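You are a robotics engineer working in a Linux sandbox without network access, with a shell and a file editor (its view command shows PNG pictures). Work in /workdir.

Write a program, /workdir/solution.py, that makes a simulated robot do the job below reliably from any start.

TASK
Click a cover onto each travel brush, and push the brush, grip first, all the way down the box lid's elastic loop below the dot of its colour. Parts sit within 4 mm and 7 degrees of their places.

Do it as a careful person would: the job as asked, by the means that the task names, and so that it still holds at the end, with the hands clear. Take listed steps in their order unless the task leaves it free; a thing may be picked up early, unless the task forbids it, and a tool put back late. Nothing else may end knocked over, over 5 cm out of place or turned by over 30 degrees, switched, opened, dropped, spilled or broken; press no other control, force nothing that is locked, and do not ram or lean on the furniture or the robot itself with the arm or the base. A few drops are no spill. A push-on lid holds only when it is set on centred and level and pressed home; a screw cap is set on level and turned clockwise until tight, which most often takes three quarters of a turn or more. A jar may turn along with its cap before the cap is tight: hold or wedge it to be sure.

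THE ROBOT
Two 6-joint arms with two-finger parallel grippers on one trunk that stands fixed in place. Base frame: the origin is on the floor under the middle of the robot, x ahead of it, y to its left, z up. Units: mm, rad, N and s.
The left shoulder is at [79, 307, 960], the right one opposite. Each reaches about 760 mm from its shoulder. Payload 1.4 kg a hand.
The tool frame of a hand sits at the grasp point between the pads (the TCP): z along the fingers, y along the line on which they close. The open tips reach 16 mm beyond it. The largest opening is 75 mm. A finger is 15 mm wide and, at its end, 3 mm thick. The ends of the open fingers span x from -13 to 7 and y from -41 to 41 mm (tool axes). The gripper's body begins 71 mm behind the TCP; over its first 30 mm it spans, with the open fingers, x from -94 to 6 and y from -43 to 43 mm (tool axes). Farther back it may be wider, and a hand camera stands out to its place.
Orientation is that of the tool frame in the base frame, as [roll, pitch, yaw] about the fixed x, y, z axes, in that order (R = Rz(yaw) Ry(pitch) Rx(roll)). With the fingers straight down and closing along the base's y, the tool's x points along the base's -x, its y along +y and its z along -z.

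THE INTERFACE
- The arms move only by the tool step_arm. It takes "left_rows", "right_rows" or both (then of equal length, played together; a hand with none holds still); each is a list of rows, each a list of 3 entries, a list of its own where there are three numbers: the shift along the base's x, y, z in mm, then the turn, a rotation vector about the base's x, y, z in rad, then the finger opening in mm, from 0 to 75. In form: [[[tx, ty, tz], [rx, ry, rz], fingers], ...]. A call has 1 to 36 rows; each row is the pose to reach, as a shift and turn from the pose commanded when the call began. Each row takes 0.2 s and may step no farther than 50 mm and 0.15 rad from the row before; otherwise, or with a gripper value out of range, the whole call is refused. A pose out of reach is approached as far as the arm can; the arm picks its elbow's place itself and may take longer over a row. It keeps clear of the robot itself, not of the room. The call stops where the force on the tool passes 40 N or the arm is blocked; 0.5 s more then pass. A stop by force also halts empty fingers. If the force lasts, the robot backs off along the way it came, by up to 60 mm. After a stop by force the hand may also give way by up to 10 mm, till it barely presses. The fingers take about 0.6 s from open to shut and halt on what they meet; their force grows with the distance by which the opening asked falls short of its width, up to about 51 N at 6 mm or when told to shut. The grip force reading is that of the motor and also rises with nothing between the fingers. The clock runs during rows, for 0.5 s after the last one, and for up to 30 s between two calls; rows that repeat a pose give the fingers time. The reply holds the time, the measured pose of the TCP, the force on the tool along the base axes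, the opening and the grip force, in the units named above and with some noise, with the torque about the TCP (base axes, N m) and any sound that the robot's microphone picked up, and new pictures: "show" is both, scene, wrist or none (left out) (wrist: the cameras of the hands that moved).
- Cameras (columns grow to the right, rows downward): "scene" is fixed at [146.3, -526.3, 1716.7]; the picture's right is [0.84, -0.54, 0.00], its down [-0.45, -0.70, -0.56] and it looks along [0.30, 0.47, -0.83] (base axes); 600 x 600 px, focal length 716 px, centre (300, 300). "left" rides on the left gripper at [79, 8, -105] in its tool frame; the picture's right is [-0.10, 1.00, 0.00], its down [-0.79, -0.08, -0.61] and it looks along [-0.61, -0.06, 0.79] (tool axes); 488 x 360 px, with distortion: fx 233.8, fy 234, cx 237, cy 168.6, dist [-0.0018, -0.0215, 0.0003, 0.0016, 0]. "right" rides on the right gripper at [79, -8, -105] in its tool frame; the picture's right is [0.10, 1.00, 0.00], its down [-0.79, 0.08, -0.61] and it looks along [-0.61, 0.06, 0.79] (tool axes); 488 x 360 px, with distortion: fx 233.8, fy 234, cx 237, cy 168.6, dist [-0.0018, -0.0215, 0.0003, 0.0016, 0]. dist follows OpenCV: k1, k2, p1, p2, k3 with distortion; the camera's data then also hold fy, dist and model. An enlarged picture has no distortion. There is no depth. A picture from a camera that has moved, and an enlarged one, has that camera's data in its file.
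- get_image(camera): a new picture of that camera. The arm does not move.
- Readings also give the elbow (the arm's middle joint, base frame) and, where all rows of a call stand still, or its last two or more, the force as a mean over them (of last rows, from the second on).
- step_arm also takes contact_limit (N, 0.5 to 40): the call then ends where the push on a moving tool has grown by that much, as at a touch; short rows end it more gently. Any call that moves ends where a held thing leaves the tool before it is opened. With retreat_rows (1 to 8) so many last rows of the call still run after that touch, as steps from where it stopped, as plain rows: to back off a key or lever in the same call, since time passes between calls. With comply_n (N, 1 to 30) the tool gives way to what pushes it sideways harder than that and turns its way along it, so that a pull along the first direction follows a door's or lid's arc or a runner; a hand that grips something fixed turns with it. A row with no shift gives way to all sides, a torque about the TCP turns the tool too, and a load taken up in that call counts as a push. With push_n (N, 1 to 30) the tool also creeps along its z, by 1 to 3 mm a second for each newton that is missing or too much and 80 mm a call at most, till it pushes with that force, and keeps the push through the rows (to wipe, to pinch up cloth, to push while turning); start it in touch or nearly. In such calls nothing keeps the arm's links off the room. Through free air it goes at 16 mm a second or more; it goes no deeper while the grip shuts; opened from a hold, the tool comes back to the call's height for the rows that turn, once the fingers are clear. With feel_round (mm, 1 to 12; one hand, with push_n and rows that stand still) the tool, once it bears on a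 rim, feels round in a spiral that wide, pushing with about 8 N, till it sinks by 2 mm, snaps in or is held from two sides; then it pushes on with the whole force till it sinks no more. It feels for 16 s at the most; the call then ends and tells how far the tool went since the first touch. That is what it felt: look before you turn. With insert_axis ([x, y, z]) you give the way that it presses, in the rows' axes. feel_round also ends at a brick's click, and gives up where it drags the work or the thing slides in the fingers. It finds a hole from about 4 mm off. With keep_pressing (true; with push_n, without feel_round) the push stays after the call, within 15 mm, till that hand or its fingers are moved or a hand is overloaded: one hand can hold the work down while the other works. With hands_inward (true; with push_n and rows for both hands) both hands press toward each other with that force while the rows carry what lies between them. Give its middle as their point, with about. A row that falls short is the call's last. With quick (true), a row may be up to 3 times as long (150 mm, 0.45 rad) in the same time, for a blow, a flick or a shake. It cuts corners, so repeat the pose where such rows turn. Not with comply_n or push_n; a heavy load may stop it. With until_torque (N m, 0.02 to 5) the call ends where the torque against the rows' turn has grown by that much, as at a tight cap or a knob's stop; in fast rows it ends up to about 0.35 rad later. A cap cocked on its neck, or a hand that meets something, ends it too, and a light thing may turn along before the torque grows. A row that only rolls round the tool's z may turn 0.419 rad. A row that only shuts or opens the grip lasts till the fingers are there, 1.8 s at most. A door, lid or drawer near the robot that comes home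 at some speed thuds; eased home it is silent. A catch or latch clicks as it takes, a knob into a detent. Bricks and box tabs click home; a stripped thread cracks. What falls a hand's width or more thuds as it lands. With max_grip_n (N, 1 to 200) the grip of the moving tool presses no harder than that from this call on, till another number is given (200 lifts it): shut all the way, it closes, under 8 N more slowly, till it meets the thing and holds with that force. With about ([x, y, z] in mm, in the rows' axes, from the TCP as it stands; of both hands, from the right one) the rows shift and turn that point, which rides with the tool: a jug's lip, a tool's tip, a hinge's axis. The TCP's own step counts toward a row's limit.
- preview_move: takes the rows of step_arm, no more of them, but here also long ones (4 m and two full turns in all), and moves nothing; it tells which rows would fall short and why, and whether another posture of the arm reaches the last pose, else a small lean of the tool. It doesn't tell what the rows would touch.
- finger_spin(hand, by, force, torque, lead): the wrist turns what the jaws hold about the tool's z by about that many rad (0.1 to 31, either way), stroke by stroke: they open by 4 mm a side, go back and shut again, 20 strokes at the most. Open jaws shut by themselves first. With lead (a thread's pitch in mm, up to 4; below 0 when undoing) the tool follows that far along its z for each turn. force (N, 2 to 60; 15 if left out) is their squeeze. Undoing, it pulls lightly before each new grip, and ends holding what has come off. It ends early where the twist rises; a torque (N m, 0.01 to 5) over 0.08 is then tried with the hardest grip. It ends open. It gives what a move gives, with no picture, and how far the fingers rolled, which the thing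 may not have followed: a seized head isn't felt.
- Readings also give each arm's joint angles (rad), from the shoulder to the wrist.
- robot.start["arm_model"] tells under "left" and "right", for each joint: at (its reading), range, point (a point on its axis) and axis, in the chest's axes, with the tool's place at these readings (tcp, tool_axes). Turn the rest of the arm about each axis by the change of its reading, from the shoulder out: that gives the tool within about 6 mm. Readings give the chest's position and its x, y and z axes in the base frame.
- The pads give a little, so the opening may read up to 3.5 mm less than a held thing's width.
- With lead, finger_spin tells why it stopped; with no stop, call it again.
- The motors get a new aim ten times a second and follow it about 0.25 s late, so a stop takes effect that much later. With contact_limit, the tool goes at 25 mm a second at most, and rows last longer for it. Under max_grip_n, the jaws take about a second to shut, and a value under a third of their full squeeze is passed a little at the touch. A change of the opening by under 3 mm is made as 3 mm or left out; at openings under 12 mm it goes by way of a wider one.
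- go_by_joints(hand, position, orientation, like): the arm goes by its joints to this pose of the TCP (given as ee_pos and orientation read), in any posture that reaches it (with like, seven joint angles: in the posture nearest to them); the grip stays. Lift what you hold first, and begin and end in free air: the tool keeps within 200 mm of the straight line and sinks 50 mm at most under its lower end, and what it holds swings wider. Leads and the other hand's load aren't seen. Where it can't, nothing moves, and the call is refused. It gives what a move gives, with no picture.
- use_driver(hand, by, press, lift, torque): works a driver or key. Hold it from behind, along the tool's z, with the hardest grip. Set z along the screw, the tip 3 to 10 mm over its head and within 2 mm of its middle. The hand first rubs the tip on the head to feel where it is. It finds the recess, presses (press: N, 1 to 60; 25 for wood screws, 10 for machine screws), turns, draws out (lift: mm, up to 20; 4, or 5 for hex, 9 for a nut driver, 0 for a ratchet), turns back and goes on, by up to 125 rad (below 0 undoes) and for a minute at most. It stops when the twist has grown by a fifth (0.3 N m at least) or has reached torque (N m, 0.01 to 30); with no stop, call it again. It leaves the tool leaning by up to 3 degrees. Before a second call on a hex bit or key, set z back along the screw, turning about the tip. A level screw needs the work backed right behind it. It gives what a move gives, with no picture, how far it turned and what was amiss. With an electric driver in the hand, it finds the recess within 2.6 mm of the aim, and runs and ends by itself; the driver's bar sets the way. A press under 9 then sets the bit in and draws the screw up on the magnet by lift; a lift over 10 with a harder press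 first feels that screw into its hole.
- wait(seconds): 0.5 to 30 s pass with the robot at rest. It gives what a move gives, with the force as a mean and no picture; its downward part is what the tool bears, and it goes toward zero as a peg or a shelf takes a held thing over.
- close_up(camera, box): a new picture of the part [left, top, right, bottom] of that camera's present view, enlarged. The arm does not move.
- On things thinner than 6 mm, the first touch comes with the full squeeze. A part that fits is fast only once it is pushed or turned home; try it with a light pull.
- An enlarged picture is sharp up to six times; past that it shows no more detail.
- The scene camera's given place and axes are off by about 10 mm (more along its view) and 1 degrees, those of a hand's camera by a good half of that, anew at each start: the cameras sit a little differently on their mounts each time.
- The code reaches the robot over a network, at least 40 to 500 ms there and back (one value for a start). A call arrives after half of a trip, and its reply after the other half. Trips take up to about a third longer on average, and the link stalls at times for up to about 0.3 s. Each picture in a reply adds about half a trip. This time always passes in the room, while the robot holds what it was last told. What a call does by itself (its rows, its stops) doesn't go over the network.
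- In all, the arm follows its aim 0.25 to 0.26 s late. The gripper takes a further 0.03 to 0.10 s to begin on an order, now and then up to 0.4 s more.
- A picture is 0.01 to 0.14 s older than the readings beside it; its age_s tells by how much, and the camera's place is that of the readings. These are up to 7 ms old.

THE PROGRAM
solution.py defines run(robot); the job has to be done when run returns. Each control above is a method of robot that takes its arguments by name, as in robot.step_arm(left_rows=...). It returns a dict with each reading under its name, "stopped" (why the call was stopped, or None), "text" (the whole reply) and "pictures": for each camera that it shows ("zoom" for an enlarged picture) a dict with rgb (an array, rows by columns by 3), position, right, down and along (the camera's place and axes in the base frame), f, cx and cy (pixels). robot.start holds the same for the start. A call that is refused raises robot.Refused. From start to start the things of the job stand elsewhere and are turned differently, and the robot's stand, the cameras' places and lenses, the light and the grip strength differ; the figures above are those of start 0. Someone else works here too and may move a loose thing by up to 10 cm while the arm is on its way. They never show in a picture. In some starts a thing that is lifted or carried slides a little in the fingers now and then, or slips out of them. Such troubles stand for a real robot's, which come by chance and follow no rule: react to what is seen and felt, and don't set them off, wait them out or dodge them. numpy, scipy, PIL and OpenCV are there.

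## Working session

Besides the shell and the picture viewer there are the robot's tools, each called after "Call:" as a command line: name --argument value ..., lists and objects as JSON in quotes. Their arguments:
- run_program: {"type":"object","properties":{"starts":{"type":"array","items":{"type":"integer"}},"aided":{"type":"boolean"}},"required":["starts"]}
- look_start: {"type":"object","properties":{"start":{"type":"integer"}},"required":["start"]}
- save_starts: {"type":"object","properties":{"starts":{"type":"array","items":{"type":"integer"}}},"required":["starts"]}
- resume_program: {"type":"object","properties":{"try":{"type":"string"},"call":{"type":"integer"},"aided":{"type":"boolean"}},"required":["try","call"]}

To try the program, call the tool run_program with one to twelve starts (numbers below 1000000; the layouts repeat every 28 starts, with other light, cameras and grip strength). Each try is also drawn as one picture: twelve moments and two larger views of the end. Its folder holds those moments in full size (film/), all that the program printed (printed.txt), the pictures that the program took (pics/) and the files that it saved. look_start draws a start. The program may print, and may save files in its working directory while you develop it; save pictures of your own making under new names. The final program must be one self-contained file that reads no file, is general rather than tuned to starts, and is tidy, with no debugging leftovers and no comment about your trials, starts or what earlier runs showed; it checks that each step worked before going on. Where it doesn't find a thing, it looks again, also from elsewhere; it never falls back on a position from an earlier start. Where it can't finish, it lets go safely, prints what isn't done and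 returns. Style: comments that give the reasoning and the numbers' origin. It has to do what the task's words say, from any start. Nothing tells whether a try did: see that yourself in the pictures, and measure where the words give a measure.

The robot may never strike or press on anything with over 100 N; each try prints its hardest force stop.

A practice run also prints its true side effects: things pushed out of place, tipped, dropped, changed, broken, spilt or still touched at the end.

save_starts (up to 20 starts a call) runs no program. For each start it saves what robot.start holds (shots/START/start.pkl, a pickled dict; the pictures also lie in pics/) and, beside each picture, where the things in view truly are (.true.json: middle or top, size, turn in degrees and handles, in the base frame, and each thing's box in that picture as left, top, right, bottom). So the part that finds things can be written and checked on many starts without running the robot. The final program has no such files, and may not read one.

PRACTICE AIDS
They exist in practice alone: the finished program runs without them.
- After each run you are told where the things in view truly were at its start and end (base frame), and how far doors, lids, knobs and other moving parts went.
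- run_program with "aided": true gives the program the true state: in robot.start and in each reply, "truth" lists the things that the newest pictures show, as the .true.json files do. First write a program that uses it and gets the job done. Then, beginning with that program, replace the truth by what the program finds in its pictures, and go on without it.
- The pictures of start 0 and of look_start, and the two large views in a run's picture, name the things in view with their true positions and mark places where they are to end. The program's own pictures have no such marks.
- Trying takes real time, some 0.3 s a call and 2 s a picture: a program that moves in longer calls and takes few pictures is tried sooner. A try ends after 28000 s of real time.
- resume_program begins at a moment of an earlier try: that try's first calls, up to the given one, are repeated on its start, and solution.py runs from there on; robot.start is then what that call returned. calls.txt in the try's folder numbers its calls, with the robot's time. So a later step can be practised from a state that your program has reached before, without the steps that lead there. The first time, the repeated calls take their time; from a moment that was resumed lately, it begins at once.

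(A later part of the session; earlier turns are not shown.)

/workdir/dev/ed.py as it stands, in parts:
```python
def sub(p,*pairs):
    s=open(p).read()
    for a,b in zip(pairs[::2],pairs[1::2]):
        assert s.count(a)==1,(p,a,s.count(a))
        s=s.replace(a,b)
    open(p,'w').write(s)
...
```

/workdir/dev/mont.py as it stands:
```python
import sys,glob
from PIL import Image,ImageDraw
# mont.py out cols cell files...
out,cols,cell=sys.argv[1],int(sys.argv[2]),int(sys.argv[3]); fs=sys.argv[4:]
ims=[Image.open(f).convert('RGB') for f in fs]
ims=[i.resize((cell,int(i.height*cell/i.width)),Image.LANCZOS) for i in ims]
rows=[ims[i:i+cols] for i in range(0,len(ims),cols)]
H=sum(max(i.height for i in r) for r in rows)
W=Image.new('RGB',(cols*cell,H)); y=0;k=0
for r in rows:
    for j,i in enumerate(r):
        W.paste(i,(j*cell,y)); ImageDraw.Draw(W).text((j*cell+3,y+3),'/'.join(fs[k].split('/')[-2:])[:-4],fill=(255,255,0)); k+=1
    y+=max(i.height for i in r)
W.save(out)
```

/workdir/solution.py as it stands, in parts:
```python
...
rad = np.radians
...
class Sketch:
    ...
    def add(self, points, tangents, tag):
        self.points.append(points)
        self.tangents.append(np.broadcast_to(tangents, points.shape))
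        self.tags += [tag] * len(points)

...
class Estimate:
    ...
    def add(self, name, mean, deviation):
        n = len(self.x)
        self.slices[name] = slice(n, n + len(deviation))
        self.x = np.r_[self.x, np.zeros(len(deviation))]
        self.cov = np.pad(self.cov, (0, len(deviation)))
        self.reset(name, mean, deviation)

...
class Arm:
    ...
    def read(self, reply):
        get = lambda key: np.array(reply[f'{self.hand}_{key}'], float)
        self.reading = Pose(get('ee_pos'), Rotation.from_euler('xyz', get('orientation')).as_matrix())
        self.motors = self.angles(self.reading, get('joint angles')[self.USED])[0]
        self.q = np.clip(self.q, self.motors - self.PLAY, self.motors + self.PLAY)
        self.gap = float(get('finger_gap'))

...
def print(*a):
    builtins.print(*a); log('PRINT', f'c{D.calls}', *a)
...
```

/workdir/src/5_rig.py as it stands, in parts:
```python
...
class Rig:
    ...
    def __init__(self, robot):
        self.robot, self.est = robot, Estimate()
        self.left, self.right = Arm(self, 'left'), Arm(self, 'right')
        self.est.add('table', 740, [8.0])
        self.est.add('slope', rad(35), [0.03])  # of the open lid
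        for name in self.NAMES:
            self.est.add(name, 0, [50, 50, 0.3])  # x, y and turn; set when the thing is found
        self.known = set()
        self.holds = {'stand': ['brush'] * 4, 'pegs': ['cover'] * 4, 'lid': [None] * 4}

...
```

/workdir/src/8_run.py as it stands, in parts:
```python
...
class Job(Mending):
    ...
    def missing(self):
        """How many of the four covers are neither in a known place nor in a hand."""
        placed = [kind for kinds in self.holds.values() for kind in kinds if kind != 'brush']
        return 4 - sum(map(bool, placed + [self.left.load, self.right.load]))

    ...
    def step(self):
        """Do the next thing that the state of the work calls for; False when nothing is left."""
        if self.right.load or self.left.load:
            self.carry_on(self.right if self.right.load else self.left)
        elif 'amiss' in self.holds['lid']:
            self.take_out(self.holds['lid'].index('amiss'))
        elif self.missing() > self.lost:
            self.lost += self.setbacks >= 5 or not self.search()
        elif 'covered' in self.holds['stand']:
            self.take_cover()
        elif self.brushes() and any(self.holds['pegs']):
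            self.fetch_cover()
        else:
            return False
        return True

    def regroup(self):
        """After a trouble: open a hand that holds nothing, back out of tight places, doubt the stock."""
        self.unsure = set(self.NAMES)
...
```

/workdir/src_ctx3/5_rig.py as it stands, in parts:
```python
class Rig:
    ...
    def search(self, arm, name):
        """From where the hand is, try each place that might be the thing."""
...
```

Call:
run_program --starts '[6,14]'

```text
start 6: the program ran to its end; ended at 1112 s after 676 calls; force stops 1, the hardest at 52 N; side effects: none; picture: runs/031_start6/film.png
truly, at the start (base frame, mm): walnut sketch box middle [340.0, 10.0, 760.0], turned -90.0 degrees; red travel brush middle [405.0, 228.0, 798.0], turned -68.0 degrees; yellow travel brush middle [375.0, 303.0, 799.0], turned -68.0 degrees; green travel brush middle [420.0, 191.0, 800.0], turned -68.0 degrees; blue travel brush middle [390.0, 266.0, 801.0], turned -68.0 degrees; brass travel cover middle [373.0, -164.0, 798.0], turned -86.0 degrees; brass travel cover middle [376.0, -204.0, 798.0], turned -86.0 degrees; brass travel cover middle [379.0, -244.0, 798.0], turned -86.0 degrees; brass travel cover middle [382.0, -283.0, 798.0], turned -86.0 degrees; blue brush loop middle [482.0, -41.0, 795.0], slid to -0.0 (shut 0.0, open 3.0); green brush loop middle [482.0, -7.0, 795.0], slid to -0.0 (shut 0.0, open 3.0); cover peg block middle [378.0, -224.0, 759.0], turned -86.0 degrees; red brush loop middle [482.0, 61.0, 795.0], slid to -0.0 (shut 0.0, open 3.0); yellow brush loop middle [482.0, 27.0, 795.0], slid to -0.0 (shut 0.0, open 3.0); drilled brush stand middle [398.0, 247.0, 757.0], turned -68.0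 degrees; walnut box lid middle [547.0, 10.0, 832.0], turned to 145.0 degrees (shut 0.0, open 145.0)
truly, at the end (base frame, mm): walnut sketch box middle [342.0, 11.0, 760.0], turned -89.0 degrees; red travel brush middle [500.0, 63.0, 805.0], turned -117.0 degrees; yellow travel brush middle [501.0, 29.0, 806.0], turned -130.0 degrees; green travel brush middle [503.0, -5.0, 806.0], turned -116.0 degrees; blue travel brush middle [385.0, 54.0, 752.0], turned 45.0 degrees; brass travel cover middle [532.0, 63.0, 827.0], turned 62.0 degrees; brass travel cover middle [532.0, 30.0, 827.0], turned -106.0 degrees; brass travel cover middle [410.0, 29.0, 752.0], turned -134.0 degrees; brass travel cover middle [532.0, -5.0, 827.0], turned -97.0 degrees; cover peg block middle [378.0, -224.0, 759.0], turned -86.0 degrees; drilled brush stand middle [398.0, 247.0, 757.0], turned -68.0 degrees; blue brush loop middle [484.0, -38.0, 795.0], slid to -0.0 (shut 0.0, open 3.0); first toggle clip middle [520.0, -545.0, 773.0], turned to 115.0 degrees (shut 0.0, open 115.0); green brush loop middle [484.0, -4.0, 795.0], slid to 0.1 (shut 0.0, open 3.0); label middle [566.0, 595.0, 815.0], turned -90.0 degrees; third toggle clip middle [603.0, -497.0, 773.0], turned to 115.0 degrees (shut 0.0, open 115.0)
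truly, parts that move: blue brush loop slides from 0 (shut) to 3 (open) mm: -0 at the start, -0 to -0 on the way, -0 at the end; green brush loop slides from 0 (shut) to 3 (open) mm: -0 at the start, -0 to 0.4 on the way, 0.1 at the end; red brush loop slides from 0 (shut) to 3 (open) mm: -0 at the start, -0 to 0.7 on the way, 0.2 at the end; yellow brush loop slides from 0 (shut) to 3 (open) mm: -0 at the start, -0 to 0.5 on the way, 0.1 at the end; walnut box lid turns from 0 (shut) to 145 (open) degrees: 145 at the start, 145 to 145 on the way, 145 at the end; first toggle clip turns from 0 (shut) to 115 (open) degrees: 115 at the start, 115 to 115 on the way, 115 at the end; third toggle clip turns from 0 (shut) to 115 (open) degrees: 115 at the start, 115 to 115 on the way, 115 at the end
Trouble: injected slip
Trouble: injected slip
Trouble: the right hand gripped nothing
Trouble: the right arm was stopped: stopped in row 1 (right hand): the force on the tool passed its limit at 52 N (the readings are from after the stop); the commanded pose is now the measured one
Not done: no covered brush is home in loop 4 (from the left).

start 14: the program ran to its end; ended at 955 s after 571 calls; force stops 0; side effects: none; picture: runs/031_start14/film.png
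truly, at the start (base frame, mm): walnut sketch box middle [390.0, -40.0, 760.0], turned -90.0 degrees; red travel brush middle [461.0, 166.0, 798.0], turned -80.0 degrees; yellow travel brush middle [447.0, 245.0, 799.0], turned -80.0 degrees; green travel brush middle [468.0, 127.0, 800.0], turned -80.0 degrees; blue travel brush middle [454.0, 206.0, 801.0], turned -80.0 degrees; brass travel cover middle [442.0, -192.0, 798.0], turned -85.0 degrees; brass travel cover middle [445.0, -232.0, 798.0], turned -85.0 degrees; brass travel cover middle [448.0, -272.0, 798.0], turned -85.0 degrees; brass travel cover middle [452.0, -312.0, 798.0], turned -85.0 degrees; cover peg block middle [447.0, -252.0, 759.0], turned -85.0 degrees; first toggle clip middle [570.0, -595.0, 773.0], turned to 115.0 degrees (shut 0.0, open 115.0); label middle [616.0, 545.0, 815.0], turned -90.0 degrees; drilled brush stand middle [458.0, 186.0, 757.0], turned -80.0 degrees; steel brush washer middle [622.0, -595.0, 773.0], turned -90.0 degrees; third toggle clip middle [653.0, -547.0, 773.0], turned to 115.0 degrees (shut 0.0, open 115.0)
truly, at the end (base frame, mm): walnut sketch box middle [390.0, -40.0, 760.0], turned -90.0 degrees; red travel brush middle [549.0, 11.0, 805.0], turned -131.0 degrees; yellow travel brush middle [550.0, -23.0, 806.0], turned -130.0 degrees; green travel brush middle [551.0, -56.0, 806.0], turned -131.0 degrees; blue travel brush middle [395.0, -52.0, 752.0], turned 33.0 degrees; brass travel cover middle [580.0, 11.0, 827.0], turned 101.0 degrees; brass travel cover middle [580.0, -23.0, 827.0], turned -105.0 degrees; brass travel cover middle [413.0, -82.0, 752.0], turned 32.0 degrees; brass travel cover middle [580.0, -57.0, 827.0], turned -95.0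 degrees; cover peg block middle [447.0, -252.0, 759.0], turned -85.0 degrees; drilled brush stand middle [458.0, 186.0, 757.0], turned -80.0 degrees; blue brush loop middle [532.0, -91.0, 795.0], slid to -0.0 (shut 0.0, open 3.0); green brush loop middle [532.0, -57.0, 795.0], slid to 0.1 (shut 0.0, open 3.0); yellow brush loop middle [532.0, -23.0, 795.0], slid to 0.1 (shut 0.0, open 3.0); label middle [616.0, 545.0, 815.0], turned -90.0 degrees; walnut box lid middle [597.0, -40.0, 832.0], turned to 145.0 degrees (shut 0.0, open 145.0)
truly, parts that move: first toggle clip turns from 0 (shut) to 115 (open) degrees: 115 at the start, 115 to 115 on the way, 115 at the end; third toggle clip turns from 0 (shut) to 115 (open) degrees: 115 at the start, 115 to 115 on the way, 115 at the end; red brush loop slides from 0 (shut) to 3 (open) mm: -0 at the start, -0 to 0.5 on the way, 0.1 at the end; yellow brush loop slides from 0 (shut) to 3 (open) mm: -0 at the start, -0 to 0.6 on the way, 0.1 at the end; green brush loop slides from 0 (shut) to 3 (open) mm: -0 at the start, -0 to 1.1 on the way, 0.1 at the end; walnut box lid turns from 0 (shut) to 145 (open) degrees: 145 at the start, 145 to 145 on the way, 145 at the end; blue brush loop slides from 0 (shut) to 3 (open) mm: -0 at the start, -0 to -0 on the way, -0 at the end
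Trouble: injected slip
Trouble: the cover's mouth missed the brush's tip
Trouble: injected slip
Not done: no covered brush is home in loop 4 (from the left).
```

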